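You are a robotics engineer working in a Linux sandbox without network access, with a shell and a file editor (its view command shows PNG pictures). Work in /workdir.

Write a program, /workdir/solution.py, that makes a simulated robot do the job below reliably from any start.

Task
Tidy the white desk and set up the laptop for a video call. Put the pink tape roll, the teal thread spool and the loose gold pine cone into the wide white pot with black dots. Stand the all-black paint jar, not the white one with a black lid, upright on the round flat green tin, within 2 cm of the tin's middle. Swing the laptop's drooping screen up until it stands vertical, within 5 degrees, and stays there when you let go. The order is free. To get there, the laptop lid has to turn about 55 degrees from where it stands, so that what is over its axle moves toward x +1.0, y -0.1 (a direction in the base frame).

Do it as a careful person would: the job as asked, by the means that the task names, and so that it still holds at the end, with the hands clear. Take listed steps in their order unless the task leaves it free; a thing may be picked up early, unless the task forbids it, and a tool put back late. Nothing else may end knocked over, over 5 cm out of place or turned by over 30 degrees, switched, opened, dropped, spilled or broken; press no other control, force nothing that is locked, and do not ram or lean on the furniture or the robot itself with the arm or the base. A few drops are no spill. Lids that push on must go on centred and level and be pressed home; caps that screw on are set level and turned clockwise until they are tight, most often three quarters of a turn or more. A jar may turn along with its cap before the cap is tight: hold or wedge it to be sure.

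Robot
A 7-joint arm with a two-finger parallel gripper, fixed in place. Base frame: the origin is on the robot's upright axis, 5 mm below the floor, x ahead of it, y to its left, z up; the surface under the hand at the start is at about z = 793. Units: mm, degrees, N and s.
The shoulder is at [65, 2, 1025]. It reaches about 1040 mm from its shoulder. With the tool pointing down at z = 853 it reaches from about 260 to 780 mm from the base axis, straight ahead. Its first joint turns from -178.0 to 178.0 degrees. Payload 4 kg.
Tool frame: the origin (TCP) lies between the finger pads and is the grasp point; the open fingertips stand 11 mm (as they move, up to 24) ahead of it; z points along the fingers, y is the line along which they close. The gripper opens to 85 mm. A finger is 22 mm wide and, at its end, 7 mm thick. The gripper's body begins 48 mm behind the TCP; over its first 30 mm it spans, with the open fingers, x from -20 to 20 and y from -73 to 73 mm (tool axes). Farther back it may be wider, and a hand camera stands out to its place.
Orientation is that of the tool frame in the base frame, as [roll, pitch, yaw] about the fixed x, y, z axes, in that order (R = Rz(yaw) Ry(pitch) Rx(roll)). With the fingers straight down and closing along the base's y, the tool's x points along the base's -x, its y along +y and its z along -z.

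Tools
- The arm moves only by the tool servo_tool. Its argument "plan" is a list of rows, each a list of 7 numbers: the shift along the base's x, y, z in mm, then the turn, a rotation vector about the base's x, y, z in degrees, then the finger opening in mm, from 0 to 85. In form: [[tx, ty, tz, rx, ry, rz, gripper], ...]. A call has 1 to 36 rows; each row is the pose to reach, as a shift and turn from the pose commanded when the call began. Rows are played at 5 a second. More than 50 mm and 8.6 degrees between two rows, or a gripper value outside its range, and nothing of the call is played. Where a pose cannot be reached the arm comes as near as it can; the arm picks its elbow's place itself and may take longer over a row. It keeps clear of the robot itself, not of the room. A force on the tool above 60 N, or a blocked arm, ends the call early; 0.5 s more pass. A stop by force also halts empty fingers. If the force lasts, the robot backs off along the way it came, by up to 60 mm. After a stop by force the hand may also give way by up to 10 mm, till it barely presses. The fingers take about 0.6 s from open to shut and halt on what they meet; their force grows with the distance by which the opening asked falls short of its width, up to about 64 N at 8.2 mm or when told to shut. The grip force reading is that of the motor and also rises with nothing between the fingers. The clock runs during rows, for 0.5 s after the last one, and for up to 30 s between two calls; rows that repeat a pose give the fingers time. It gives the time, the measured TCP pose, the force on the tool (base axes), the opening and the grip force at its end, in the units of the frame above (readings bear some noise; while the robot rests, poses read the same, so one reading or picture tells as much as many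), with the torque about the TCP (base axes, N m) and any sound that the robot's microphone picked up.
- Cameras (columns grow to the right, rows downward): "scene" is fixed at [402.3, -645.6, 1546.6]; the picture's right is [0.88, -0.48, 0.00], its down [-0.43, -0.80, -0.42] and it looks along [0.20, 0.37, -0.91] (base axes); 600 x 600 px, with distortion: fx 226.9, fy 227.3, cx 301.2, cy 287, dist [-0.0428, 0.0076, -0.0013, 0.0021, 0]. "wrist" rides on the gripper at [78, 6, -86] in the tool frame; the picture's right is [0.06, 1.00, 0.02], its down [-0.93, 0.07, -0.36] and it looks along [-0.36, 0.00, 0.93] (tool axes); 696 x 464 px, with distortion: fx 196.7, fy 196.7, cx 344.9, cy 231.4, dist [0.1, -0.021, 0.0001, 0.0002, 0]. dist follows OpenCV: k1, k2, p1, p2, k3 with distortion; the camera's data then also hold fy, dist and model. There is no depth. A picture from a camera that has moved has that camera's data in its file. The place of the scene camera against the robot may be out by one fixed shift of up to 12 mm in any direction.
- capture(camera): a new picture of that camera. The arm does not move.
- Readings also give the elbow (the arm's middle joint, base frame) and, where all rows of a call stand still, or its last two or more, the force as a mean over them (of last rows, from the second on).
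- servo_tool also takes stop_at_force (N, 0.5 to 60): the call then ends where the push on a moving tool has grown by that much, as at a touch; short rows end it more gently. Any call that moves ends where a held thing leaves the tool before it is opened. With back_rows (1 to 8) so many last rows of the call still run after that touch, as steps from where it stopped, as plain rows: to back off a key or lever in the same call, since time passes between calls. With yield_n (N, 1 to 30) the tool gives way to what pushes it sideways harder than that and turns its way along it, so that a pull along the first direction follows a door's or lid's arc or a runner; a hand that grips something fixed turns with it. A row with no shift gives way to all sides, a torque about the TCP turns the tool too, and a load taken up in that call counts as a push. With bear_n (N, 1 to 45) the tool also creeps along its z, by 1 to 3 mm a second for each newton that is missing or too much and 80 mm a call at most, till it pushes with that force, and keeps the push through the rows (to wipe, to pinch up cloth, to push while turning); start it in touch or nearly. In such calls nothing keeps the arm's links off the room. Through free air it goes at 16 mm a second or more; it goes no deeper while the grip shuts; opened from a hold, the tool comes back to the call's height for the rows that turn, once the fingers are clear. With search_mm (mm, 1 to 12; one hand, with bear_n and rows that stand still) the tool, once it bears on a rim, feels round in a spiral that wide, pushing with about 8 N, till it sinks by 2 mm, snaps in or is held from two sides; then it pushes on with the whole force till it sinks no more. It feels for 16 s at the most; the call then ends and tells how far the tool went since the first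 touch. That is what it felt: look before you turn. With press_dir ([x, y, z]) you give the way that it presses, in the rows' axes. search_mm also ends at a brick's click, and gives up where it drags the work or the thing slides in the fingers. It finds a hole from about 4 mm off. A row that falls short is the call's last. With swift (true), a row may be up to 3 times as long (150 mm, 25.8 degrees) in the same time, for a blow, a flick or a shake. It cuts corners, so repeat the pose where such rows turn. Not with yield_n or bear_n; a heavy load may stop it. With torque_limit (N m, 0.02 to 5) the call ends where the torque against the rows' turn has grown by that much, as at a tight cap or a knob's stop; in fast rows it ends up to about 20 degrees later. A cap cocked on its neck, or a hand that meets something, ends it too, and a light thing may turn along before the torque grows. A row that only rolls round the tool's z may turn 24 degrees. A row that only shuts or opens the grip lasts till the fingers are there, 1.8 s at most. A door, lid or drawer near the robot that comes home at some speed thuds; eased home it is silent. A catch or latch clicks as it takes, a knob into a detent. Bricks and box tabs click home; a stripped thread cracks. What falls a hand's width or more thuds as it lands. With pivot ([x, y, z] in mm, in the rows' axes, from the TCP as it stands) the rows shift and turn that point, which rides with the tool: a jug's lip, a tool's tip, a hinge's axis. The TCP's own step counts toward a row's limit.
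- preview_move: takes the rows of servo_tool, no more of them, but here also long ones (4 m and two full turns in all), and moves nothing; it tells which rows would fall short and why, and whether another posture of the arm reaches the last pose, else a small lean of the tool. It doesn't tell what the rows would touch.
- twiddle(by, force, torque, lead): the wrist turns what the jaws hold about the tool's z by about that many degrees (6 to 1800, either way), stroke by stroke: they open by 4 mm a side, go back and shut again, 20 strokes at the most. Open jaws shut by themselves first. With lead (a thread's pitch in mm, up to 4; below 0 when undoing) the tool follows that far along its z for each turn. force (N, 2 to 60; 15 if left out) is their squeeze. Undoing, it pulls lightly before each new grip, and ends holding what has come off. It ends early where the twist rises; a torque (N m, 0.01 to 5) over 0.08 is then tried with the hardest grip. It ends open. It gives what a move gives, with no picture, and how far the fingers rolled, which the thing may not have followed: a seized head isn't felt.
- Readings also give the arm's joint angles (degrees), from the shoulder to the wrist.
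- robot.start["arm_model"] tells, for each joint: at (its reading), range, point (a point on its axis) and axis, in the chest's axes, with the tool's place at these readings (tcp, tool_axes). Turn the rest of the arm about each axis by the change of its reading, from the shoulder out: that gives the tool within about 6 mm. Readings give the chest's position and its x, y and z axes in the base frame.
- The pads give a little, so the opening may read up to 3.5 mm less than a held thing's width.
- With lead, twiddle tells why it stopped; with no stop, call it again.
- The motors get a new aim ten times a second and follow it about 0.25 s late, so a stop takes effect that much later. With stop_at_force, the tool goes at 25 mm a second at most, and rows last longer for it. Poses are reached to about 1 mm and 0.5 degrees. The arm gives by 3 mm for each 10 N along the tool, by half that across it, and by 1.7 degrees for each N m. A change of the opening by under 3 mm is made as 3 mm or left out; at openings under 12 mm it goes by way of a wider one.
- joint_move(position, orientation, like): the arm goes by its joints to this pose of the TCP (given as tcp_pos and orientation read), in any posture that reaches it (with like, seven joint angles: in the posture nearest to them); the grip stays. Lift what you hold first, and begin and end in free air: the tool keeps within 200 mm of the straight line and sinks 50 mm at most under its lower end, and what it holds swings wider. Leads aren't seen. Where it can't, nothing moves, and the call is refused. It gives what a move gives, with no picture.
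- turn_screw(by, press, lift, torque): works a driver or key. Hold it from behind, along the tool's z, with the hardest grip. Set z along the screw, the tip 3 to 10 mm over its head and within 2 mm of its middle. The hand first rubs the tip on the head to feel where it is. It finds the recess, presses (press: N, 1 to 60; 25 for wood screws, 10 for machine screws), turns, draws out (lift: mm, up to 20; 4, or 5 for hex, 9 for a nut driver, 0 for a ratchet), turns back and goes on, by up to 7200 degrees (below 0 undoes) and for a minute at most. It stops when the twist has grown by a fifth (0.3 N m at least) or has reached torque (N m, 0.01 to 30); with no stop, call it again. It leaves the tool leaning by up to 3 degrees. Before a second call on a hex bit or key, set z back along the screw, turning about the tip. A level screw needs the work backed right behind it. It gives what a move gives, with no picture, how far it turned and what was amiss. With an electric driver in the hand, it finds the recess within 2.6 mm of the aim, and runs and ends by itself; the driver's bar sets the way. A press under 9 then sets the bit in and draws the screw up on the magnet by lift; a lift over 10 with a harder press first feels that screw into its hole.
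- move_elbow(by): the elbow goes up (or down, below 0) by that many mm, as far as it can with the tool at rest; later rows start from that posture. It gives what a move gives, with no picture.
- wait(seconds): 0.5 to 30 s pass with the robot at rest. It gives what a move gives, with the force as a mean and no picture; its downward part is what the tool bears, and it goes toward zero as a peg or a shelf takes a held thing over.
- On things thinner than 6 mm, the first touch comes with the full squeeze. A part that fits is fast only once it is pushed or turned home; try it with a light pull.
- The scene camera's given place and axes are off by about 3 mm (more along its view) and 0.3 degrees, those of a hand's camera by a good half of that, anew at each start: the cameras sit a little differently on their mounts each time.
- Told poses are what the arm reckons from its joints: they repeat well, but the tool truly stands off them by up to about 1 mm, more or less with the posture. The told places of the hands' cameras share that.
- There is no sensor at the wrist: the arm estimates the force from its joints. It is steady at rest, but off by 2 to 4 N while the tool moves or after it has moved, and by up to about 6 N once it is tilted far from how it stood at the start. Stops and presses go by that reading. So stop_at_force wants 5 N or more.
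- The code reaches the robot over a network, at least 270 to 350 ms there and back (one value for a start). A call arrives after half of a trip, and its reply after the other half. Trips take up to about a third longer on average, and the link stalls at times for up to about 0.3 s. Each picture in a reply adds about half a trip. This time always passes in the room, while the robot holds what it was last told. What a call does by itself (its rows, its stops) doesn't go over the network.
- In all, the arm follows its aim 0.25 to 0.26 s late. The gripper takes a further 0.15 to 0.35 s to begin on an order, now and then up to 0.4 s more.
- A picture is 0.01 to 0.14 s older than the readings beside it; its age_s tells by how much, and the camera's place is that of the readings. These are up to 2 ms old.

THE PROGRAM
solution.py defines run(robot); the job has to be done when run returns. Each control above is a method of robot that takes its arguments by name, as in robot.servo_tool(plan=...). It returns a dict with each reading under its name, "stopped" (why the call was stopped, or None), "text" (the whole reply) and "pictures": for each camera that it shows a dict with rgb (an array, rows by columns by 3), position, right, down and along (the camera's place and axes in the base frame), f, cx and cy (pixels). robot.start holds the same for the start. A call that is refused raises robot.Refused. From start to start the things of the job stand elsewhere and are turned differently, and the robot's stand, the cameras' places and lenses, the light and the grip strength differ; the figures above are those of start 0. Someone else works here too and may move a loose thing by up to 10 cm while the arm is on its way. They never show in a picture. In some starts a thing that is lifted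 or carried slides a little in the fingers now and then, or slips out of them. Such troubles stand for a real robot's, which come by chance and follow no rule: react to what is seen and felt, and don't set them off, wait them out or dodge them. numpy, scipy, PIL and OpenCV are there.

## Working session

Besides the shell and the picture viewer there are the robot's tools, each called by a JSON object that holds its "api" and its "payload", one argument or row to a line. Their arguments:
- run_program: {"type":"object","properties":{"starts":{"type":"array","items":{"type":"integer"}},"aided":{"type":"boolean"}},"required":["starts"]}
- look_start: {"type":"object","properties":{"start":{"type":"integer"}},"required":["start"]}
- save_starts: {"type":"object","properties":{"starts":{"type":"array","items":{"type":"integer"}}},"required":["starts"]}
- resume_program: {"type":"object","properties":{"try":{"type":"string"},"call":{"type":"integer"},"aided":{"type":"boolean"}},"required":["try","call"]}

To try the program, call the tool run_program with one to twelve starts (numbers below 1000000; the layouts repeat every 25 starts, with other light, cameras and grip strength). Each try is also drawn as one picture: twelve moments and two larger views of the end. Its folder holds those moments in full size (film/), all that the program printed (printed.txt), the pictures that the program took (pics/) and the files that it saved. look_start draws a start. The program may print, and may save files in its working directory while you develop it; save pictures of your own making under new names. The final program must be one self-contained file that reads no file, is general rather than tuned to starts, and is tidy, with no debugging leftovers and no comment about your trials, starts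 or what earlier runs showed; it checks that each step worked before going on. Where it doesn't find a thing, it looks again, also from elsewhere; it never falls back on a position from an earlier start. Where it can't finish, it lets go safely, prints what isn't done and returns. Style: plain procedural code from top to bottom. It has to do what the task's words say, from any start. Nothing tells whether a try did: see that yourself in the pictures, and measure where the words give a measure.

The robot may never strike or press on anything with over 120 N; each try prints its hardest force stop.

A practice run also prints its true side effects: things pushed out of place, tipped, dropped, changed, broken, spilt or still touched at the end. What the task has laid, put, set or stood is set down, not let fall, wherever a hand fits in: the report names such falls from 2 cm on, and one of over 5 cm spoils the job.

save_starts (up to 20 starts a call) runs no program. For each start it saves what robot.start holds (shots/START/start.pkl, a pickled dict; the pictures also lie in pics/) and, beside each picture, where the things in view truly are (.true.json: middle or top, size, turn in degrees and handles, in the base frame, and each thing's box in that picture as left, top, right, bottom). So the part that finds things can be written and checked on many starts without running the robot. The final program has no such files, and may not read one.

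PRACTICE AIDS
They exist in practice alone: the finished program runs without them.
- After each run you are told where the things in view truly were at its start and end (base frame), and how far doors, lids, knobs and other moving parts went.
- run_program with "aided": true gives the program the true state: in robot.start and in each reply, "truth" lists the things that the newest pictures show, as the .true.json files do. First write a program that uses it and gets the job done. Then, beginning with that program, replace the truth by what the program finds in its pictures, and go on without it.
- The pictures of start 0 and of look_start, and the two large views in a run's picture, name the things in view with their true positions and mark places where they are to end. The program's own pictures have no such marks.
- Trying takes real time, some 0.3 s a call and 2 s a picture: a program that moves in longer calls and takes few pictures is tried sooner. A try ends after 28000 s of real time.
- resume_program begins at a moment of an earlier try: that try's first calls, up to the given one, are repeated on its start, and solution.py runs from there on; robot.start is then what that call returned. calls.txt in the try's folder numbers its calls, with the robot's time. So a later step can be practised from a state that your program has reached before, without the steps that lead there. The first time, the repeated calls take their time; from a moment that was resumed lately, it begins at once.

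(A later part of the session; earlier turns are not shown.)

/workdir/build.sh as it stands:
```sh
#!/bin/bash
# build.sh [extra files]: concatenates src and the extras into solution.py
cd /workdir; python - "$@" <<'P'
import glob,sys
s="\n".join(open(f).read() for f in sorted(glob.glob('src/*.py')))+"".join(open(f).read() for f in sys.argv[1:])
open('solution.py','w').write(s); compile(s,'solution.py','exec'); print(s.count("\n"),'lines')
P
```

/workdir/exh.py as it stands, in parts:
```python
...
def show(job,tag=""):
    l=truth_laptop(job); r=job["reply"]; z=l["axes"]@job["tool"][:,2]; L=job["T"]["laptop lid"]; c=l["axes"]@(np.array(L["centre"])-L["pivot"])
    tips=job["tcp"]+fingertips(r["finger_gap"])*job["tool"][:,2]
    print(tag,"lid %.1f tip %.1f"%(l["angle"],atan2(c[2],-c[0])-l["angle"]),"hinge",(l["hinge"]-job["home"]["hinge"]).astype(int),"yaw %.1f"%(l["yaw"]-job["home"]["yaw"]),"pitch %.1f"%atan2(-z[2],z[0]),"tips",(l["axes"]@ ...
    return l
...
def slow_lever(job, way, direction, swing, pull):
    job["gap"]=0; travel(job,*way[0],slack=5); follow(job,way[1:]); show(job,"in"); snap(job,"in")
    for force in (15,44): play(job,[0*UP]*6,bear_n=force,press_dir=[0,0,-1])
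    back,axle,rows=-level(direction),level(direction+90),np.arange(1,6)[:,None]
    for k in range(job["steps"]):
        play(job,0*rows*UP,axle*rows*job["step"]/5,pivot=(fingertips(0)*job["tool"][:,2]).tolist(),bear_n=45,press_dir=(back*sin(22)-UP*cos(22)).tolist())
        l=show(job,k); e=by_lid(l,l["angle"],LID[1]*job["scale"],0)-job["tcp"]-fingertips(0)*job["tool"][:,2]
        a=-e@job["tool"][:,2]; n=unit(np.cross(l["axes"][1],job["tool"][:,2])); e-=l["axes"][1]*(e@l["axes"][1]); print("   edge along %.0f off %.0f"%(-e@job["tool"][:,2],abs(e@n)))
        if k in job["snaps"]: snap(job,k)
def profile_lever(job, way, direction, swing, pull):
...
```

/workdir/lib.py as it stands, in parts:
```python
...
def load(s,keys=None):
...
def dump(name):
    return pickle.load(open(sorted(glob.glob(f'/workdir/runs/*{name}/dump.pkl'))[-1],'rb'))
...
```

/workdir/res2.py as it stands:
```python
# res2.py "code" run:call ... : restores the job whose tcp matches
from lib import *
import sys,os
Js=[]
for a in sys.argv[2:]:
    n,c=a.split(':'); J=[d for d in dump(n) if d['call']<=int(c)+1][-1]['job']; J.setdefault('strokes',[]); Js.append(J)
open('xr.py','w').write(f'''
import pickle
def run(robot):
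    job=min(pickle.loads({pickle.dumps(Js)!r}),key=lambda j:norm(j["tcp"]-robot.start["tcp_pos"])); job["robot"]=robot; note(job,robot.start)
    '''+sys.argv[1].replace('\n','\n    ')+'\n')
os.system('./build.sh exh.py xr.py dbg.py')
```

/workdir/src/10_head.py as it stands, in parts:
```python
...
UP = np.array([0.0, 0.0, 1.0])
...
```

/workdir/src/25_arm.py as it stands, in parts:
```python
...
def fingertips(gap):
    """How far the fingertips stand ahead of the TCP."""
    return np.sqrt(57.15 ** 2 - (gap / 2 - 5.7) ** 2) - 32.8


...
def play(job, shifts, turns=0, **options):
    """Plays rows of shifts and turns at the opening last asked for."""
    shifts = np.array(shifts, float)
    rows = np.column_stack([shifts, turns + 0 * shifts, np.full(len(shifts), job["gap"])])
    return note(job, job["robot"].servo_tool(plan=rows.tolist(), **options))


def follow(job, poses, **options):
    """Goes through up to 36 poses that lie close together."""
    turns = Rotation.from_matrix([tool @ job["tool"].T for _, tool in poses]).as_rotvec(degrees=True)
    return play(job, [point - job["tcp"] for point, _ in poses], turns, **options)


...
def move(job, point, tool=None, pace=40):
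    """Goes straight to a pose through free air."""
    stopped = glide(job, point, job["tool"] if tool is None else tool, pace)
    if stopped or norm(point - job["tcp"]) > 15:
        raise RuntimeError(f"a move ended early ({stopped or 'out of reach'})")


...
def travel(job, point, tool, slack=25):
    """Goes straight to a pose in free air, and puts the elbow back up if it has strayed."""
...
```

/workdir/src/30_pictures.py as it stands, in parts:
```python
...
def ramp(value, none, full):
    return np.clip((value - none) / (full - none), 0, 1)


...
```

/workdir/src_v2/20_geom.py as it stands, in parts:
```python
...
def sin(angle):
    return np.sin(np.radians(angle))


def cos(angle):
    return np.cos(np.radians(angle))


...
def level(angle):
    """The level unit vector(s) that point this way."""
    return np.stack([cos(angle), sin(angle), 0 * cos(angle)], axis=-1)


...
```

{"api": "resume_program", "payload": {
  "try": "054_start412",
  "call": 41
}}

```text
start 412: the program ran to its end; ended at 395 s after 83 calls; force stops 2, the hardest at 64 N; side effects: none; picture: runs/060_start412/film.png
truly, at the start (base frame, mm): paper tape roll middle [514.0, 231.0, 787.0], turned 133.0 degrees; polka dot pot middle [545.0, -563.0, 845.0], turned -89.0 degrees; thread spool middle [337.0, 244.0, 809.0], turned -118.0 degrees; pine cone middle [431.0, 240.0, 813.0], turned -161.0 degrees; chalk paint pot middle [383.0, 344.0, 818.0], turned 119.0 degrees; wax tin middle [509.0, 338.0, 803.0], turned -88.0 degrees; laptop lid middle [645.0, -112.0, 960.0], turned to 35.0 degrees (shut 0.0, open 125.0); laptop middle [619.0, -112.0, 865.0], turned -90.0 degrees; laptop power key middle [512.0, -295.0, 876.0], slid to -0.0 (shut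 0.0, open 3.0); note slip middle [412.0, -138.0, 780.0], its own corners [[362.0, -80.0, 780.0], [380.0, -209.0, 780.0], [463.0, -196.0, 780.0], [444.0, -68.0, 780.0]], 100% lying open; note slip middle [401.0, 7.0, 780.0], its own corners [[354.0, 69.0, 780.0], [364.0, -61.0, 780.0], [448.0, -55.0, 780.0], [438.0, 75.0, 780.0]], 100% lying open; laptop riser middle [617.0, -112.0, 818.0], turned -90.0 degrees
truly, at the end (base frame, mm): paper tape roll middle [514.0, 231.0, 787.0], turned 133.0 degrees; polka dot pot middle [545.0, -563.0, 845.0], turned -89.0 degrees; thread spool middle [337.0, 244.0, 809.0], turned -118.0 degrees; pine cone middle [431.0, 240.0, 813.0], turned -161.0 degrees; chalk paint pot middle [383.0, 344.0, 818.0], turned 119.0 degrees; wax tin middle [509.0, 338.0, 803.0], turned -88.0 degrees; laptop lid middle [742.0, -102.0, 1020.0], turned to 89.8 degrees (shut 0.0, open 125.0)
truly, parts that move: laptop lid turns from 0 (shut) to 125 (open) degrees: 35 at the start, 35 to 89.8 on the way, 89.8 at the end; laptop power key slides from 0 (shut) to 3 (open) mm: -0 at the start, -0 to -0 on the way, -0 at the end; arm lamp switch turns from -9 (shut) to 9 (open) degrees: -9 at the start, -9 to -9 on the way, -9 at the end
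STOP 59 lever<lever_from_side stopped in row 27: the force on the tool passed its limit at 64 N (the
STOP 74 lever<lever_from_side stopped in row 30: the force on the tool passed its limit at 60 N (the
F 52.7 [2,0];F 61.7 [0,0];S 81.4 [0,0];S 84.3 [-10,-1];S 90.0 [-18,-3] ['screen']
```

```bash
cd /workdir && grep -E "lever<lever_from_front|^lid" runs/059_start415/log.txt | grep -v -E "travel|move" | sed -E 's/lever<lever_from_front t[0-9]+//; s/stopped in //; s/the arm was //' | cut -c1-110 | head -22; grep -E "lever<lever_from_front|^lid" runs/060_start412/log.txt | grep -v -E "travel|move" | sed -E 's/lever<lever_from_front t[0-9]+//; s/stopped in //; s/the arm was //' | cut -c1-110 | head -8
cat >> exh.py <<'E'
def shown_lever(job, way, direction, swing, pull):
    job["gap"]=0; travel(job,*way[0],slack=5); follow(job,way[1:]); show(job,"in")
    back,axle,rows=-level(direction),level(direction+90),np.arange(1,31)[:,None]; o=job["o"]
    for force in (15,44): play(job,back*o.get("pre",0)*(force>15)*rows[:6]/6,bear_n=force,press_dir=(back*sin(o.get("tilt0",0))-UP*cos(o.get("tilt0",0))).tolist())
    show(job,"pressed")
    pulls=back*o.get("pull",pull)*ramp(rows,0,o.get("ramp",16))
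    for shifts,turns in ((pulls,(swing+o.get("more",0))*rows/30),(0*pulls[:8],-14*rows[:8]/8)):
        play(job,shifts,axle*turns,pivot=(fingertips(0)*job["tool"][:,2]).tolist(),bear_n=45,press_dir=(back*sin(22)-UP*cos(22)).tolist()); show(job)
    play(job,7*rows[:6]*UP); move(job,job["tcp"]+60*UP+70*back,pace=20); show(job,"out")
E
python res2.py 'global lever
lever=shown_lever; job["o"]={}; job["laptop"]=truth_laptop(job); lever_from_front(job)' 054_start415:39
```

```text
lid 44.0 [4, 0]
   9 s  [692, 130, 848] [-1, -3, 4] 0.0 26.2 [11, 45, 0, 118, 0, -37, -50]  
   10 s  [692, 130, 845] [-6, -3, 15] 0.0 26.1 [11, 46, 0, 118, 0, -39, -50]  
   11 s  [698, 131, 844] [-11, -4, 43] 0.0 26.6 [11, 48, -1, 118, 0, -44, -50]  
   12 s  [703, 132, 846] [1, -2, 4] 0.0 26.0 [11, 44, -1, 113, -2, -28, -50] row 23: blocked (hand on somethin
   13 s  [698, 132, 844] [-4, -3, 9] 0.0 26.1 [11, 50, -1, 120, -2, -52, -48] row 8: blocked (hand on somethin
   14 s  [698, 133, 885] [-2, -4, 6] 0.0 26.3 [11, 44, -2, 120, -3, -48, -48]  
lid 45.7 [13, 3]
   25 s  [703, 132, 848] [-4, -2, 4] 0.0 26.2 [12, 44, 0, 113, 0, -28, -50]  
   26 s  [703, 132, 846] [-7, -4, 15] 0.0 26.4 [12, 44, 0, 113, 0, -30, -50]  
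   27 s  [711, 134, 845] [-10, -4, 43] 0.0 26.3 [11, 46, 0, 114, 0, -34, -50]  
   28 s  [713, 134, 847] [-2, -2, 3] 0.0 25.6 [11, 43, 0, 108, -2, -18, -50] row 25: blocked (hand on somethin
   29 s  [711, 134, 844] [-6, -3, 10] 0.0 26.0 [11, 50, -1, 117, -2, -50, -50] row 8: blocked (hand on somethi
   30 s  [711, 134, 885] [-2, -1, 4] 0.0 26.0 [11, 44, -2, 118, -2, -44, -49]  
lid 47.6 [20, 4]
   40 s  [704, 134, 850] [-1, -2, 4] 0.0 26.4 [10, 42, -1, 109, -1, -16, -48]  
   41 s  [705, 134, 847] [-5, -3, 15] 0.0 25.8 [10, 42, -2, 109, -1, -18, -48]  
   42 s  [711, 135, 846] [-9, -3, 41] 0.0 26.5 [10, 44, -2, 110, -1, -22, -48]  
   43 s  [718, 136, 848] [-2, -3, 4] 0.0 26.5 [12, 42, 0, 98, -4, 1, -48] row 30: blocked (hand on something o
   44 s  [712, 135, 846] [-4, -2, 7] 0.0 26.8 [9, 46, -4, 113, -2, -32, -48] row 8: blocked (hand on something
   45 s  [713, 136, 887] [-2, -3, 4] 0.0 27.0 [9, 40, -4, 112, -3, -25, -47]  
lid 52.7 [24, 5]
lid 41.6 [4, 0]
   9 s  [607, 85, 904] [-3, -2, 0] 0.0 61.5 [9, 29, 0, 132, 0, -33, -50]  
   10 s  [608, 85, 898] [-7, -3, 15] 0.0 60.7 [9, 31, 0, 132, 0, -36, -50]  
   11 s  [610, 86, 897] [-15, -4, 44] 0.0 61.0 [8, 33, 0, 133, 0, -41, -50]  
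   12 s  [623, 87, 900] [-3, -1, 2] 0.0 60.9 [9, 28, 0, 111, -2, 9, -49] row 30: blocked (hand on something ou
   13 s  [616, 86, 898] [-2, -2, 48] 0.0 60.6 [7, 30, -2, 128, -1, -27, -50]  
   14 s  [604, 85, 904] [-1, -2, -1] 0.0 60.7 [7, 26, -2, 126, -2, -17, -49]  
lid 52.7 [2, 0]
1276 lines
```

{"api": "resume_program", "payload": {
  "try": "054_start415",
  "call": 39,
  "aided": true
}}

```text
start 415: the program ran to its end; ended at 148 s after 16 calls; force stops 0; side effects: none; picture: runs/061_start415/film.png
truly, at the start (base frame, mm): paper tape roll middle [476.0, 294.0, 741.0], turned 9.0 degrees; polka dot pot middle [651.0, -481.0, 794.0], turned -96.0 degrees; thread spool middle [431.0, 199.0, 761.0], turned 59.0 degrees; pine cone middle [515.0, 204.0, 765.0], turned -28.0 degrees; chalk paint pot middle [459.0, 368.0, 770.0], turned -89.0 degrees; wax tin middle [582.0, 355.0, 756.0], turned -86.0 degrees; laptop lid middle [713.0, -50.0, 902.0], turned to 35.0 degrees (shut 0.0, open 125.0)
truly, at the end (base frame, mm): paper tape roll middle [476.0, 294.0, 741.0], turned 9.0 degrees; polka dot pot middle [651.0, -481.0, 794.0], turned -96.0 degrees; thread spool middle [431.0, 199.0, 761.0], turned 59.0 degrees; pine cone middle [515.0, 204.0, 765.0], turned -28.0 degrees; chalk paint pot middle [459.0, 368.0, 770.0], turned -89.0 degrees; wax tin middle [582.0, 355.0, 756.0], turned -86.0 degrees; laptop lid middle [748.0, -47.0, 920.0], turned to 45.0 degrees (shut 0.0, open 125.0); acrylic paint bottle middle [875.0, 117.0, 1241.0], turned -116.0 degrees; acrylic paint bottle middle [876.0, 75.0, 1241.0], turned -115.0 degrees; chalk paint pot middle [876.0, 194.0, 1227.0], turned -124.0 degrees; acrylic paint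 bottle middle [885.0, 34.0, 1241.0], turned -76.0 degrees; acrylic paint bottle middle [887.0, -14.0, 1241.0], turned -100.0 degrees; laptop middle [709.0, -45.0, 814.0], turned -92.0 degrees; bead jar middle [875.0, 292.0, 1230.0], turned -84.0 degrees; acrylic paint bottle middle [927.0, 82.0, 1255.0], turned -77.0 degrees; acrylic paint bottle middle [892.0, -53.0, 1241.0], turned -90.0 degrees
truly, parts that move: laptop lid turns from 0 (shut) to 125 (open) degrees: 35 at the start, 35 to 45 on the way, 45 at the end; laptop power key slides from 0 (shut) to 3 (open) mm: -0 at the start, -0 to -0 on the way, -0 at the end; arm lamp switch turns from -9 (shut) to 9 (open) degrees: -9 at the start, -9 to -9 on the way, -9 at the end
in lid 43.8 tip 0.3 hinge [5 0 3] yaw -0.3 pitch 34.7 tips [-101  183   11] F [-2 -3  6] M [0.  0.5 0.4] 0.0 
pressed lid 43.6 tip 0.2 hinge [10  0  3] yaw -1.4 pitch 31.4 tips [-102  183    6] F [-9 -5 42] M [0.2 0.  0.3] 0.0 
STOP 9 shown_lever<lever_from_front stopped in row 20: the arm was blocked (hand on something outside); th
 lid 44.4 tip 0.3 hinge [8 0 3] yaw -0.8 pitch 36.4 tips [-97 184   5] F [-3 -2  5] M [-0.1  0.3  0.3] 0.0 row 20: the arm was blocked (hand on something ou
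STOP 11 shown_lever<lever_from_front stopped in row 8: the arm was blocked (hand on something outside); the
 lid 44.3 tip 0.1 hinge [7 0 3] yaw -0.3 pitch 26.5 tips [-98 184   7] F [-2 -1  5] M [0.1 0.5 0.1] 0.0 row 8: the arm was blocked (hand on something out
out lid 44.4 tip 0.3 hinge [8 0 3] yaw -0.8 pitch 24.9 tips [-167  174  112] F [-2 -1  4] M [0.1 0.4 0.2] 0.0 
 ['screen']
```

```bash
cd /workdir; python - <<'E'
from lib import *
for f in sorted(glob.glob('runs/05[14]*/dump.pkl')): print(f[14:17],pickle.load(open(f,'rb'))[-1]['job']['camera'].round(),end=' ')
E
python res2.py 'global lever
lever=slow_lever; job.update(steps=4,step=5,snaps=(0,1,3)); job["laptop"]=truth_laptop(job)
try: lever_from_front(job)
except RuntimeError: pass' 054_start415:39; sed -i 's/^        if k in job\["snaps"\]: snap(job,k)$/&\n    raise RuntimeError/' exh.py; ./build.sh exh.py xr.py dbg.py
```

```text
251 [ 81.  -3. -83.] 254 [ 75.   1. -86.] 260 [ 76.   3. -83.] 271 [ 75.   2. -86.] 305 [ 80.  -5. -81.] 308 [ 73.   1. -81.] 406 [ 78.   1. -85.] 407 [ 82.   2. -84.] 412 [ 80.  -5. -84.] 413 [ 83.   3. -84.] 414 [ 79.  -5. -86.] 415 [ 79.  -5. -85.] 416 [ 74.  -1. -83.] 417 [ 74.  -1. -82.] 418 [ 82.   1. -83.] 419 [ 81.   4. -82.] 422 [ 82.   3. -79.] 423 [ 82.  -4. -83.] 1278 lines
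1279 lines
```

{"api": "resume_program", "payload": {
  "try": "054_start415",
  "call": 39,
  "aided": true
}}

```text
start 415: the program ran to its end; ended at 147 s after 19 calls; force stops 0; side effects: laptop is still touched; laptop lid is still touched; picture: runs/062_start415/film.png
truly, at the start (base frame, mm): paper tape roll middle [476.0, 294.0, 741.0], turned 9.0 degrees; polka dot pot middle [651.0, -481.0, 794.0], turned -96.0 degrees; thread spool middle [431.0, 199.0, 761.0], turned 59.0 degrees; pine cone middle [515.0, 204.0, 765.0], turned -28.0 degrees; chalk paint pot middle [459.0, 368.0, 770.0], turned -89.0 degrees; wax tin middle [582.0, 355.0, 756.0], turned -86.0 degrees; laptop lid middle [713.0, -50.0, 902.0], turned to 35.0 degrees (shut 0.0, open 125.0)
truly, at the end (base frame, mm): paper tape roll middle [476.0, 294.0, 741.0], turned 9.0 degrees; polka dot pot middle [651.0, -481.0, 794.0], turned -96.0 degrees; thread spool middle [431.0, 199.0, 761.0], turned 59.0 degrees; pine cone middle [515.0, 204.0, 765.0], turned -28.0 degrees; chalk paint pot middle [459.0, 368.0, 770.0], turned -89.0 degrees; wax tin middle [582.0, 355.0, 756.0], turned -86.0 degrees; laptop lid middle [733.0, -47.0, 918.0], turned to 43.6 degrees (shut 0.0, open 125.0); bead jar middle [824.0, 227.0, 798.0], turned -84.0 degrees; chalk paint pot middle [689.0, 291.0, 770.0], turned -84.0 degrees; laptop middle [696.0, -48.0, 814.0], turned -89.0 degrees; laptop riser middle [694.0, -48.0, 769.0], turned -89.0 degrees; arm lamp middle [798.0, 278.0, 990.0], turned -84.0 degrees; arm lamp switch middle [845.0, 337.0, 762.0], turned to -9.0 degrees (shut -9.0, open 9.0); note slip middle [482.0, 54.0, 734.0], its own corners [[437.0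, 110.0, 734.0], [450.0, -11.0, 734.0], [527.0, -3.0, 734.0], [514.0, 118.0, 734.0]], 100% lying open; arm lamp cord middle [956.0, 221.0, 757.0]; arm lamp plug middle [992.0, 187.0, 860.0], turned -84.0 degrees
truly, parts that move: laptop lid turns from 0 (shut) to 125 (open) degrees: 35 at the start, 35 to 43.8 on the way, 43.6 at the end; laptop power key slides from 0 (shut) to 3 (open) mm: -0 at the start, -0 to -0 on the way, -0 at the end; arm lamp switch turns from -9 (shut) to 9 (open) degrees: -9 at the start, -9 to -9 on the way, -9 at the end
in lid 43.8 tip 0.3 hinge [5 0 3] yaw -0.3 pitch 34.7 tips [-100  183   11] F [-4 -3  5] M [0.1 0.3 0.3] 0.0 
STOP 9 slow_lever<lever_from_front stopped in row 5: the arm was blocked (hand on something outside); the
0 lid 43.6 tip 0.2 hinge [9 0 3] yaw -1.4 pitch 35.2 tips [-98 183   6] F [-2 -3  6] M [0.1 0.2 0.3] 0.0 row 5: the arm was blocked (hand on something out
   edge along 174 off 90
1 lid 43.5 tip 0.3 hinge [9 0 3] yaw -1.4 pitch 36.3 tips [-98 183   5] F [ 2 -1 33] M [ 0.3 -0.4  0. ] 0.0 
   edge along 176 off 87
STOP 15 slow_lever<lever_from_front stopped in row 5: the arm was blocked (hand on something outside); the
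2 lid 43.6 tip 0.5 hinge [9 0 3] yaw -1.4 pitch 35.9 tips [-98 183   5] F [-2  0  5] M [-0.1  0.3  0. ] 0.0 row 5: the arm was blocked (hand on something out
   edge along 176 off 88
3 lid 43.6 tip 0.5 hinge [9 0 3] yaw -1.4 pitch 37.1 tips [-97 183   5] F [-2  1 31] M [ 0.6 -1.3 -0.3] 0.0 
   edge along 178 off 84
 ['screen']
```

```bash
cd /workdir && ls && ls src && wc -l src/* && cat build.sh && cat src/10_head* src/20_geom* src/25_arm* src/30_pictures*
```

```text
base.py
build.sh
cam.py
dbg.py
dev.py
e22.py
e23.py
e24.py
e25.py
ed.py
exh.py
exp_lever.py
kin.py
lamp.npy
lib.py
mont.py
pics
rep.py
res.py
res2.py
runs
seg.sh
shots
smoke.py
solution.py
src
src_v1
src_v2
start0
summ.py
summ2.py
sv.py
t1.py
t10.py
t11.py
t12.py
t13.py
t14.py
t15.py
t16.py
t17.py
t18.py
t19.py
t2.py
t20.py
t21.py
t3.py
t30.py
t31.py
t32.py
t33.py
t34.py
t35.py
t36.py
t37.py
t38.py
t39.py
t4.py
t40.py
t5.py
t6.py
t7.py
t8.py
t9.py
v
x1.py
x2.py
x3.py
x4.py
x5.py
x6.py
x7.py
xp.py
xr.py
10_head.py
20_geom.py
25_arm.py
30_pictures.py
40_laptop.py
50_things.py
60_looking.py
70_lid.py
80_handling.py
90_main.py
   70 src/10_head.py
   70 src/20_geom.py
  112 src/25_arm.py
  131 src/30_pictures.py
   73 src/40_laptop.py
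   93 src/50_things.py
  152 src/60_looking.py
  167 src/70_lid.py
  215 src/80_handling.py
   69 src/90_main.py
 1152 total
#!/bin/bash
# build.sh [extra files]: concatenates src and the extras into solution.py
cd /workdir; python - "$@" <<'P'
import glob,sys
s="\n".join(open(f).read() for f in sorted(glob.glob('src/*.py')))+"".join(open(f).read() for f in sys.argv[1:])
open('solution.py','w').write(s); compile(s,'solution.py','exec'); print(s.count("\n"),'lines')
P
"""Tidy the desk and stand the laptop's screen upright.

The program looks over the desk, does one step that is still open, and looks
again, until the pictures show that nothing is left to do.

Lengths are in mm, angles in degrees, forces in N. The sizes of things are
nominal; they are multiplied by a scale that is measured on the laptop.
"Desk axes" and "laptop axes" have x pointing away from the robot, y to the
left and z up.
"""
import cv2
import numpy as np
from scipy.spatial.transform import Rotation

UP = np.array([0.0, 0.0, 1.0])
UNSEEN = -999.0

# The arm
SHOULDER = np.array([60, 1.3, 1025])
UPPER_ARM, FOREARM, HAND_LENGTH = 420.8, 314.4, 309.5
OPEN, RELEASE = 85, 8
TOUCH = 7

# From the shut fingertips to the wrist's rim, and to the corner of the camera's housing (along the hand, across it)
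WRIST_LEVER = 211.4
HOUSING_LEVER = (182, 80.6)

# The laptop's plates, from its hinge: near end, far end, half width, lower face, upper face
BASE = (0, 287, 209, -19.5, -6.5)
LID = (1, 284, 209, -3, 3.5)
SCREEN = (17, 275, 202.7, -2.5, -2.5)
PALM_REST, SIDE_FOOT, BESIDE_KEYS = 172, 85, 192
DROOP = 35
HINGE_HEIGHT = 98
DESK_HEIGHT = 788

# The other things as stacks of cylinders: bottom, top, radius
SHAPES = {"tape": [(0, 16, 24)],
          "spool": [(0, 59, 14.5)],
          "cone": [(0, 38, 24), (38, 54, 19), (54, 67, 11)],
          "jar": [(0, 60, 32.5), (60, 79, 27)],
          "white jar": [(60, 79, 27)],
          "tin": [(0, 48, 54)],
          "pot": [(0, 44, 68), (44, 88, 72), (88, 132, 77)]}
TAPE_HOLE = 15
POT_FLOOR, POT_FLOOR_RADIUS, POT_MOUTH_RADIUS = 6, 63.5, 73.5
SMALL_THINGS = ("tape", "spool", "cone")
CARRIED_THINGS = SMALL_THINGS + ("jar",)

# Round edges that give a thing's exact place: height, radius
RINGS = {"jar": [(79, 27)], "tin": [(48, 54)], "pot": [(131, 77), (POT_FLOOR, POT_FLOOR_RADIUS)]}
LEAST_RING_SHARE = {"jar": 0.62, "tin": 0.62, "pot": 0.45}

# The least likeness at which a thing counts as found
LEAST_LIKENESS = {"tape": 0.25, "spool": 0.25, "cone": 0.45, "jar": 0.35, "white jar": 0.3, "tin": 0.35, "pot": 0.2}

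# Where the camera is and what it looks at, in desk axes from under the laptop's hinge
VIEWPOINTS = {"far right": ((-400, -185, 345), (-290, -450, 30)),
              "high right": ((-400, -130, 600), (-140, -130, 190)),
              "high left": ((-400, 300, 600), (-140, 300, 190)),
              "far left": ((-390, 470, 430), (-300, 470, 30)),
              "left": ((-390, 200, 430), (-300, 200, 30))}

# Shifts of the camera from the viewpoints, to look again from elsewhere
ASIDES = ((0, 0, 0), (-20, 70, -20), (-10, -100, -30))

# Strips of the desk: from y, to y, and the viewpoints that see them
STRIPS = {"left": (90, 620, ("high right", "high left", "far left", "left")),
          "middle": (-220, 90, ("high right", "high left", "left")),
          "right": (-700, -220, ("far right", "high right"))}

# ---------------------------------------------------------------- geometry

def sin(angle):
    return np.sin(np.radians(angle))


def cos(angle):
    return np.cos(np.radians(angle))


def asin(value):
    return np.degrees(np.arcsin(np.clip(value, -1, 1)))


def acos(value):
    return 90 - asin(value)


def atan2(y, x):
    return np.degrees(np.arctan2(y, x))


def corner(first, second, opposite):
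    """The angle between two sides of a triangle."""
    return acos((first ** 2 + second ** 2 - opposite ** 2) / (2 * first * second))


def dot(first, second):
    return np.einsum("...i,...i", first, second)


def norm(vectors):
    return np.sqrt(dot(vectors, vectors))


def unit(vectors):
    return vectors / (norm(vectors)[..., None] + 1e-9)


def wrap(angle):
    return (angle + 180) % 360 - 180


def level(angle):
    """The level unit vector(s) that point this way."""
    return np.stack([cos(angle), sin(angle), 0 * cos(angle)], axis=-1)


def heading_of(vector):
    return atan2(vector[1], vector[0])


def at_level(point, height):
    return np.array([point[0], point[1], height])


def turn(axis, angle):
    return Rotation.from_rotvec(np.multiply(axis, angle), degrees=True).as_matrix()


def axes(yaw):
    """Rows: the x, y and z axes of a frame that is turned by yaw."""
    return turn(UP, yaw).T


def lattice(*ranges):
    """All combinations of the values, one to a row."""
    return np.stack(np.meshgrid(*ranges, indexing="ij"), axis=-1).reshape(-1, len(ranges)).astype(float)


# ---------------------------------------------------------------- the arm

def hand(heading, tilt=0):
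    """Tool axes with the camera on the side of the heading and the fingers tilted from straight down toward it."""
    return turn(UP, heading) @ np.diag([1, -1, -1]) @ turn([0, 1, 0], tilt)


def fingertips(gap):
    """How far the fingertips stand ahead of the TCP."""
    return np.sqrt(57.15 ** 2 - (gap / 2 - 5.7) ** 2) - 32.8


def bearing(point):
    return heading_of(point - SHOULDER)


def posture(point, tool):
    """The joint angles for a pose, with the elbow up."""
    wrist = point - HAND_LENGTH * tool[:, 2] - SHOULDER
    span = norm(wrist)
    swing = heading_of(wrist)
    lean = atan2(norm(wrist[:2]), wrist[2]) - corner(UPPER_ARM, span, FOREARM)
    bend = 180 - corner(UPPER_ARM, FOREARM, span)
    rest = (turn(UP, swing) @ turn([0, 1, 0], lean + bend)).T @ tool @ np.diag([-1, -1, 1])
    side = 1 if rest[0, 2] >= 0 else -1
    return np.array([swing, lean, 0, bend, -atan2(side * rest[1, 2], side * rest[0, 2]),
                     side * acos(rest[2, 2]), -atan2(side * rest[2, 1], -side * rest[2, 0])])


def reachable(point, tool, spare=30):
    joints, span = posture(point, tool), norm(point - HAND_LENGTH * tool[:, 2] - SHOULDER)
    return 255 + spare < span < UPPER_ARM + FOREARM - spare and abs(joints[5]) < 112 and abs(joints[6]) < 160


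def note(job, reply):
    """Keeps the readings of a reply; gives why the call was stopped, or None."""
    job["reply"], job["tcp"] = reply, np.array(reply["tcp_pos"], float)
    job["tool"] = Rotation.from_euler("xyz", reply["orientation"], degrees=True).as_matrix()
    return reply.get("stopped")


def play(job, shifts, turns=0, **options):
    """Plays rows of shifts and turns at the opening last asked for."""
    shifts = np.array(shifts, float)
    rows = np.column_stack([shifts, turns + 0 * shifts, np.full(len(shifts), job["gap"])])
    return note(job, job["robot"].servo_tool(plan=rows.tolist(), **options))


def follow(job, poses, **options):
    """Goes through up to 36 poses that lie close together."""
    turns = Rotation.from_matrix([tool @ job["tool"].T for _, tool in poses]).as_rotvec(degrees=True)
    return play(job, [point - job["tcp"] for point, _ in poses], turns, **options)


def lean_and_heading(point, tool):
    """A tool's lean from straight down (x and y of a rotation vector) and its heading, within the wrist's range."""
    lean = unit(np.cross(tool[:, 2], UP)) * acos(-tool[2, 2])
    straight = turn(lean, -1) @ tool
    outward = bearing(point - HAND_LENGTH * tool[:, 2] / 2)
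    return lean + UP * (outward + wrap(heading_of(straight[:, 0]) - outward))


def glide(job, point, tool, pace, **options):
    """Goes straight toward a pose, by pace mm a row; gives why it stopped on the way, or None."""
    for _ in range(4):
        first = lean_and_heading(job["tcp"], job["tool"])
        shift, change = point - job["tcp"], lean_and_heading(point, tool) - first
        count = int(max(norm(shift) / pace, (norm(change[:2]) + abs(change[2])) / 8)) + 1
        parts = np.arange(1, count + 1)[:21 if norm(change) > 150 else 36, None] / count
        tools = [turn(angles * [1, 1, 0], 1) @ hand(angles[2]) for angles in first + parts * change]
        stopped = follow(job, list(zip(job["tcp"] + parts * shift, tools)), **options)
        if stopped or len(parts) == count:
            break
    return stopped


def move(job, point, tool=None, pace=40):
    """Goes straight to a pose through free air."""
    stopped = glide(job, point, job["tool"] if tool is None else tool, pace)
    if stopped or norm(point - job["tcp"]) > 15:
        raise RuntimeError(f"a move ended early ({stopped or 'out of reach'})")


def feel(job, point):
    """Goes slowly toward a point and stops at a touch; gives how far it is short of the point."""
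    glide(job, point, job["tool"], 5, stop_at_force=TOUCH)
    return norm(point - job["tcp"])


def take_posture(job, point, tool):
    """Goes by the joints to the elbow-up posture of a pose; gives whether the robot could."""
    try:
        angles = Rotation.from_matrix(tool).as_euler("xyz", degrees=True)
        return not note(job, job["robot"].joint_move(position=point.tolist(), orientation=angles.tolist(),
                                                     like=posture(point, tool).tolist()))
    except job["robot"].Refused:
        return False


def travel(job, point, tool, slack=25):
    """Goes straight to a pose in free air, and puts the elbow back up if it has strayed."""
    stopped = glide(job, point, tool, 40)
    if stopped:
        raise RuntimeError(f"a move ended early ({stopped})")
    if np.abs(job["reply"]["joint angles"] - posture(point, tool)).max() > slack or norm(point - job["tcp"]) > 5:
        take_posture(job, point, tool)


def set_gap(job, gap):
    job["gap"] = float(np.clip(gap, 0, OPEN))
    play(job, [0 * UP])

# ---------------------------------------------------------------- pictures

def ramp(value, none, full):
    return np.clip((value - none) / (full - none), 0, 1)


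def balance(view):
    """The colours with the desk taken as white. A burnt-out channel counts as no darker than the others."""
    burnt, desk = cv2.blur(view["rgb"], (3, 3)) > 246, view["shade"] * view["free"] > 0.7
    sound = desk & ~burnt.any(axis=2)
    cast = np.median(view["colour"][sound if sound.sum() > 500 else desk], axis=0)
    colour = view["colour"] / cast / np.max(np.median(view["colour"][desk], axis=0) / cast)
    return np.maximum(colour, np.where(burnt, colour.max(axis=2)[..., None], colour).min(axis=2)[..., None])


def tints(view):
    """How much each pixel looks like each kind of thing."""
    red, green, blue = np.moveaxis(balance(view) + 0.04, 2, 0)
    reddish, yellowish, light = np.log(red / green), np.log(green / blue), (red + green + blue) / 3
    chroma = np.hypot(reddish, yellowish)
    teal = ramp(reddish, -0.15, -0.35) * ramp(np.abs(yellowish), 0.23, 0.15)
    brass = ramp(np.abs(yellowish - 0.225), 0.185, 0.125) * ramp(np.abs(reddish - 0.07), 0.16, 0.1)
    black = ramp(light + np.maximum(yellowish, -0.06), 0.46, 0.32) * ramp(chroma, 0.3, 0.2)
    ground = cv2.morphologyEx(light, cv2.MORPH_CLOSE, cv2.getStructuringElement(cv2.MORPH_ELLIPSE, (13, 13)))
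    _, labels, blobs, _ = cv2.connectedComponentsWithStats(np.uint8((light < 0.75 * ground) | (light < 0.35)))
    dots = (blobs[:, 2:4].max(axis=1) < 25)[labels] & (ground > 0.5) & (chroma < 0.15)
    return {"tape": ramp(reddish, 0.12, 0.28) * ramp(yellowish, -0.03, -0.12),
            "spool": teal,
            "cone": ramp(yellowish, 0.28, 0.5) * ramp(reddish, 0.03, 0.15),
            "jar": black,
            "white jar": black,
            "tin": np.maximum(brass * ramp(light, 0.28, 0.38), teal),
            "pot": cv2.dilate(np.float32(dots), np.ones((7, 7))),
            "desk": ramp(light, 0.45, 0.6) * ramp(chroma, 0.16, 0.1)}


def prepare(picture, tcp=None, tool=None, boxes=()):
    """A picture with its shades, its tints and a mask of what the boxes (in the tool frame) leave free."""
    view = dict(picture, cx=picture["cx"] - 0.5, cy=picture["cy"] - 0.5)
    view["eye"] = np.array(picture["position"], float)
    view["axes"] = np.array([picture["right"], picture["down"], picture["along"]], float)
    view["colour"] = cv2.GaussianBlur(np.float32(picture["rgb"]), (0, 0), 0.7)
    grey = view["colour"].mean(axis=2)
    matrix = np.array([[view["f"], 0, view["cx"]], [0, view["fy"], view["cy"]], [0, 0, 1]])
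    pixels = lattice(range(grey.shape[0]), range(grey.shape[1]))[:, None, ::-1].copy()
    flat = cv2.undistortPoints(pixels, matrix, np.array(view["dist"], float)).reshape(*grey.shape, 2)
    view["widest"] = norm(flat).max()
    view["free"] = np.pad(np.ones_like(grey[4:, 4:]), 2)
    for box in boxes:
        rays = np.dstack([flat, np.ones(grey.shape)]) @ (view["axes"] @ tool)
        low, high = ((end - (view["eye"] - tcp) @ tool) / (rays + 1e-9) for end in np.array(box))
        view["free"] *= np.minimum(low, high).max(axis=2) > np.maximum(low, high).min(axis=2)
    bright = np.float32(np.percentile(grey[view["free"] > 0], 93) + 1)
    view["shade"], view["colour"] = grey / bright, view["colour"] / bright
    view["tints"] = tints(view)
    return view


def project(view, points):
    """Pixels of points in the base frame; far outside the picture for those behind the lens."""
    local = (points - view["eye"]) @ view["axes"].T
    depth = np.maximum(local[..., 2], 1e-3)
    x, y = local[..., 0] / depth, local[..., 1] / depth
    k1, k2, p1, p2, k3 = view["dist"]
    r2 = x * x + y * y
    gain = 1 + r2 * (k1 + r2 * (k2 + r2 * k3))
    u = view["f"] * (x * gain + 2 * p1 * x * y + p2 * (r2 + 2 * x * x)) + view["cx"]
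    v = view["fy"] * (y * gain + 2 * p2 * x * y + p1 * (r2 + 2 * y * y)) + view["cy"]
    return np.where((r2 < view["widest"] ** 2)[..., None], np.stack([u, v], axis=-1), UNSEEN)


def sample(image, pixels):
    """The image's values at these pixels, zero outside it."""
    flat = np.float32(pixels).reshape(-1, 2)
    sheet = np.pad(flat, ((0, -len(flat) % 1000), (0, 0))).reshape(-1, 1000, 2)
    values = cv2.remap(image, sheet, None, cv2.INTER_LINEAR)
    return values.reshape(-1, *image.shape[2:])[:len(flat)].reshape(pixels.shape[:-1] + image.shape[2:])


def find_edges(view, image, points, tangents, outward, reach):
    """Looks across an outline for the place where the image rises outward (or changes, if in colour).

    Gives the pixels found, the outline's normals and a weight for each point."""
    pixels = project(view, points)
    along = unit(project(view, points + tangents) - pixels)
    normals = along[:, ::-1] * [1, -1]
    normals *= np.sign(np.sum(normals * (project(view, points + outward) - pixels), axis=1))[:, None]
    steps = np.arange(-reach - 1.5, reach + 1.6, 0.5)
    lines = pixels[:, None] + steps[:, None] * normals[:, None]
    profile = sample(image, lines)
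    slope = profile[:, 4:] - profile[:, :-4]
    slope = norm(slope) if slope.ndim == 3 else slope
    before, here, after, steps = slope[:, :-2], slope[:, 1:-1], slope[:, 2:], steps[3:-3]
    merit = np.where((here >= before) & (here > after), np.sqrt(np.maximum(here, 0)), 0)
    best = np.arange(len(points)), np.argmax(merit / (1 + (steps / reach) ** 2), axis=1)
    bend = np.minimum(before[best] + after[best] - 2 * here[best], -1e-6)
    offsets = steps[best[1]] + np.clip(0.25 * (before[best] - after[best]) / bend, -0.5, 0.5)
    weights = np.clip(merit[best] ** 2 / 0.08 - 0.15, 0, 1) * (sample(view["free"], lines).min(axis=1) > 0.5)
    return pixels + offsets[:, None] * normals, normals, weights


def fit_outline(views, layer, outline, guess, slack, reaches):
    """Fits the numbers of a model to the edges in a layer of the views.

    outline(numbers, eye) gives points, tangents, outward directions and which of them show.
    slack is how far each number is thought to be from the guess. Gives the numbers and the
    share of the visible outline that lies on an edge."""
    guess, slack = np.array(guess, float), np.array(slack, float)
    shift = np.zeros(len(guess))
    for reach in reaches:
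        found, weights, visible = [], [], 0
        for view in views:
            points, tangents, outward, shows = outline(guess + shift * slack, view["eye"])
            pixels, normals, weight = find_edges(view, view[layer], points, tangents, outward, reach)
            found.append((view, pixels, normals))
            weights = np.append(weights, weight * shows)
            visible += np.sum(shows * sample(view["free"], project(view, points)))
        misses = np.array([
            np.concatenate([np.sum((project(view, outline(guess + trial * slack, view["eye"])[0]) - pixels)
                                   * normals, axis=1) for view, pixels, normals in found])
            for trial in np.vstack([shift, shift + 1e-3 * np.eye(len(guess))])])
        slopes, step = (misses[1:] - misses[0]).T / 1e-3, np.zeros(len(guess))
        for _ in range(6):
            left = misses[0] + slopes @ step
            trust = 0.3 * weights / (1 + (left / max(0.35 * reach, 0.9)) ** 2) ** 2
            step = -np.linalg.solve(slopes.T * trust @ slopes + np.eye(len(guess)),
                                    slopes.T * trust @ misses[0] + shift)
        shift += step
    return guess + shift * slack, np.sum((weights > 0.2) & (np.abs(left) < 1.3)) / max(visible, 10)
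```

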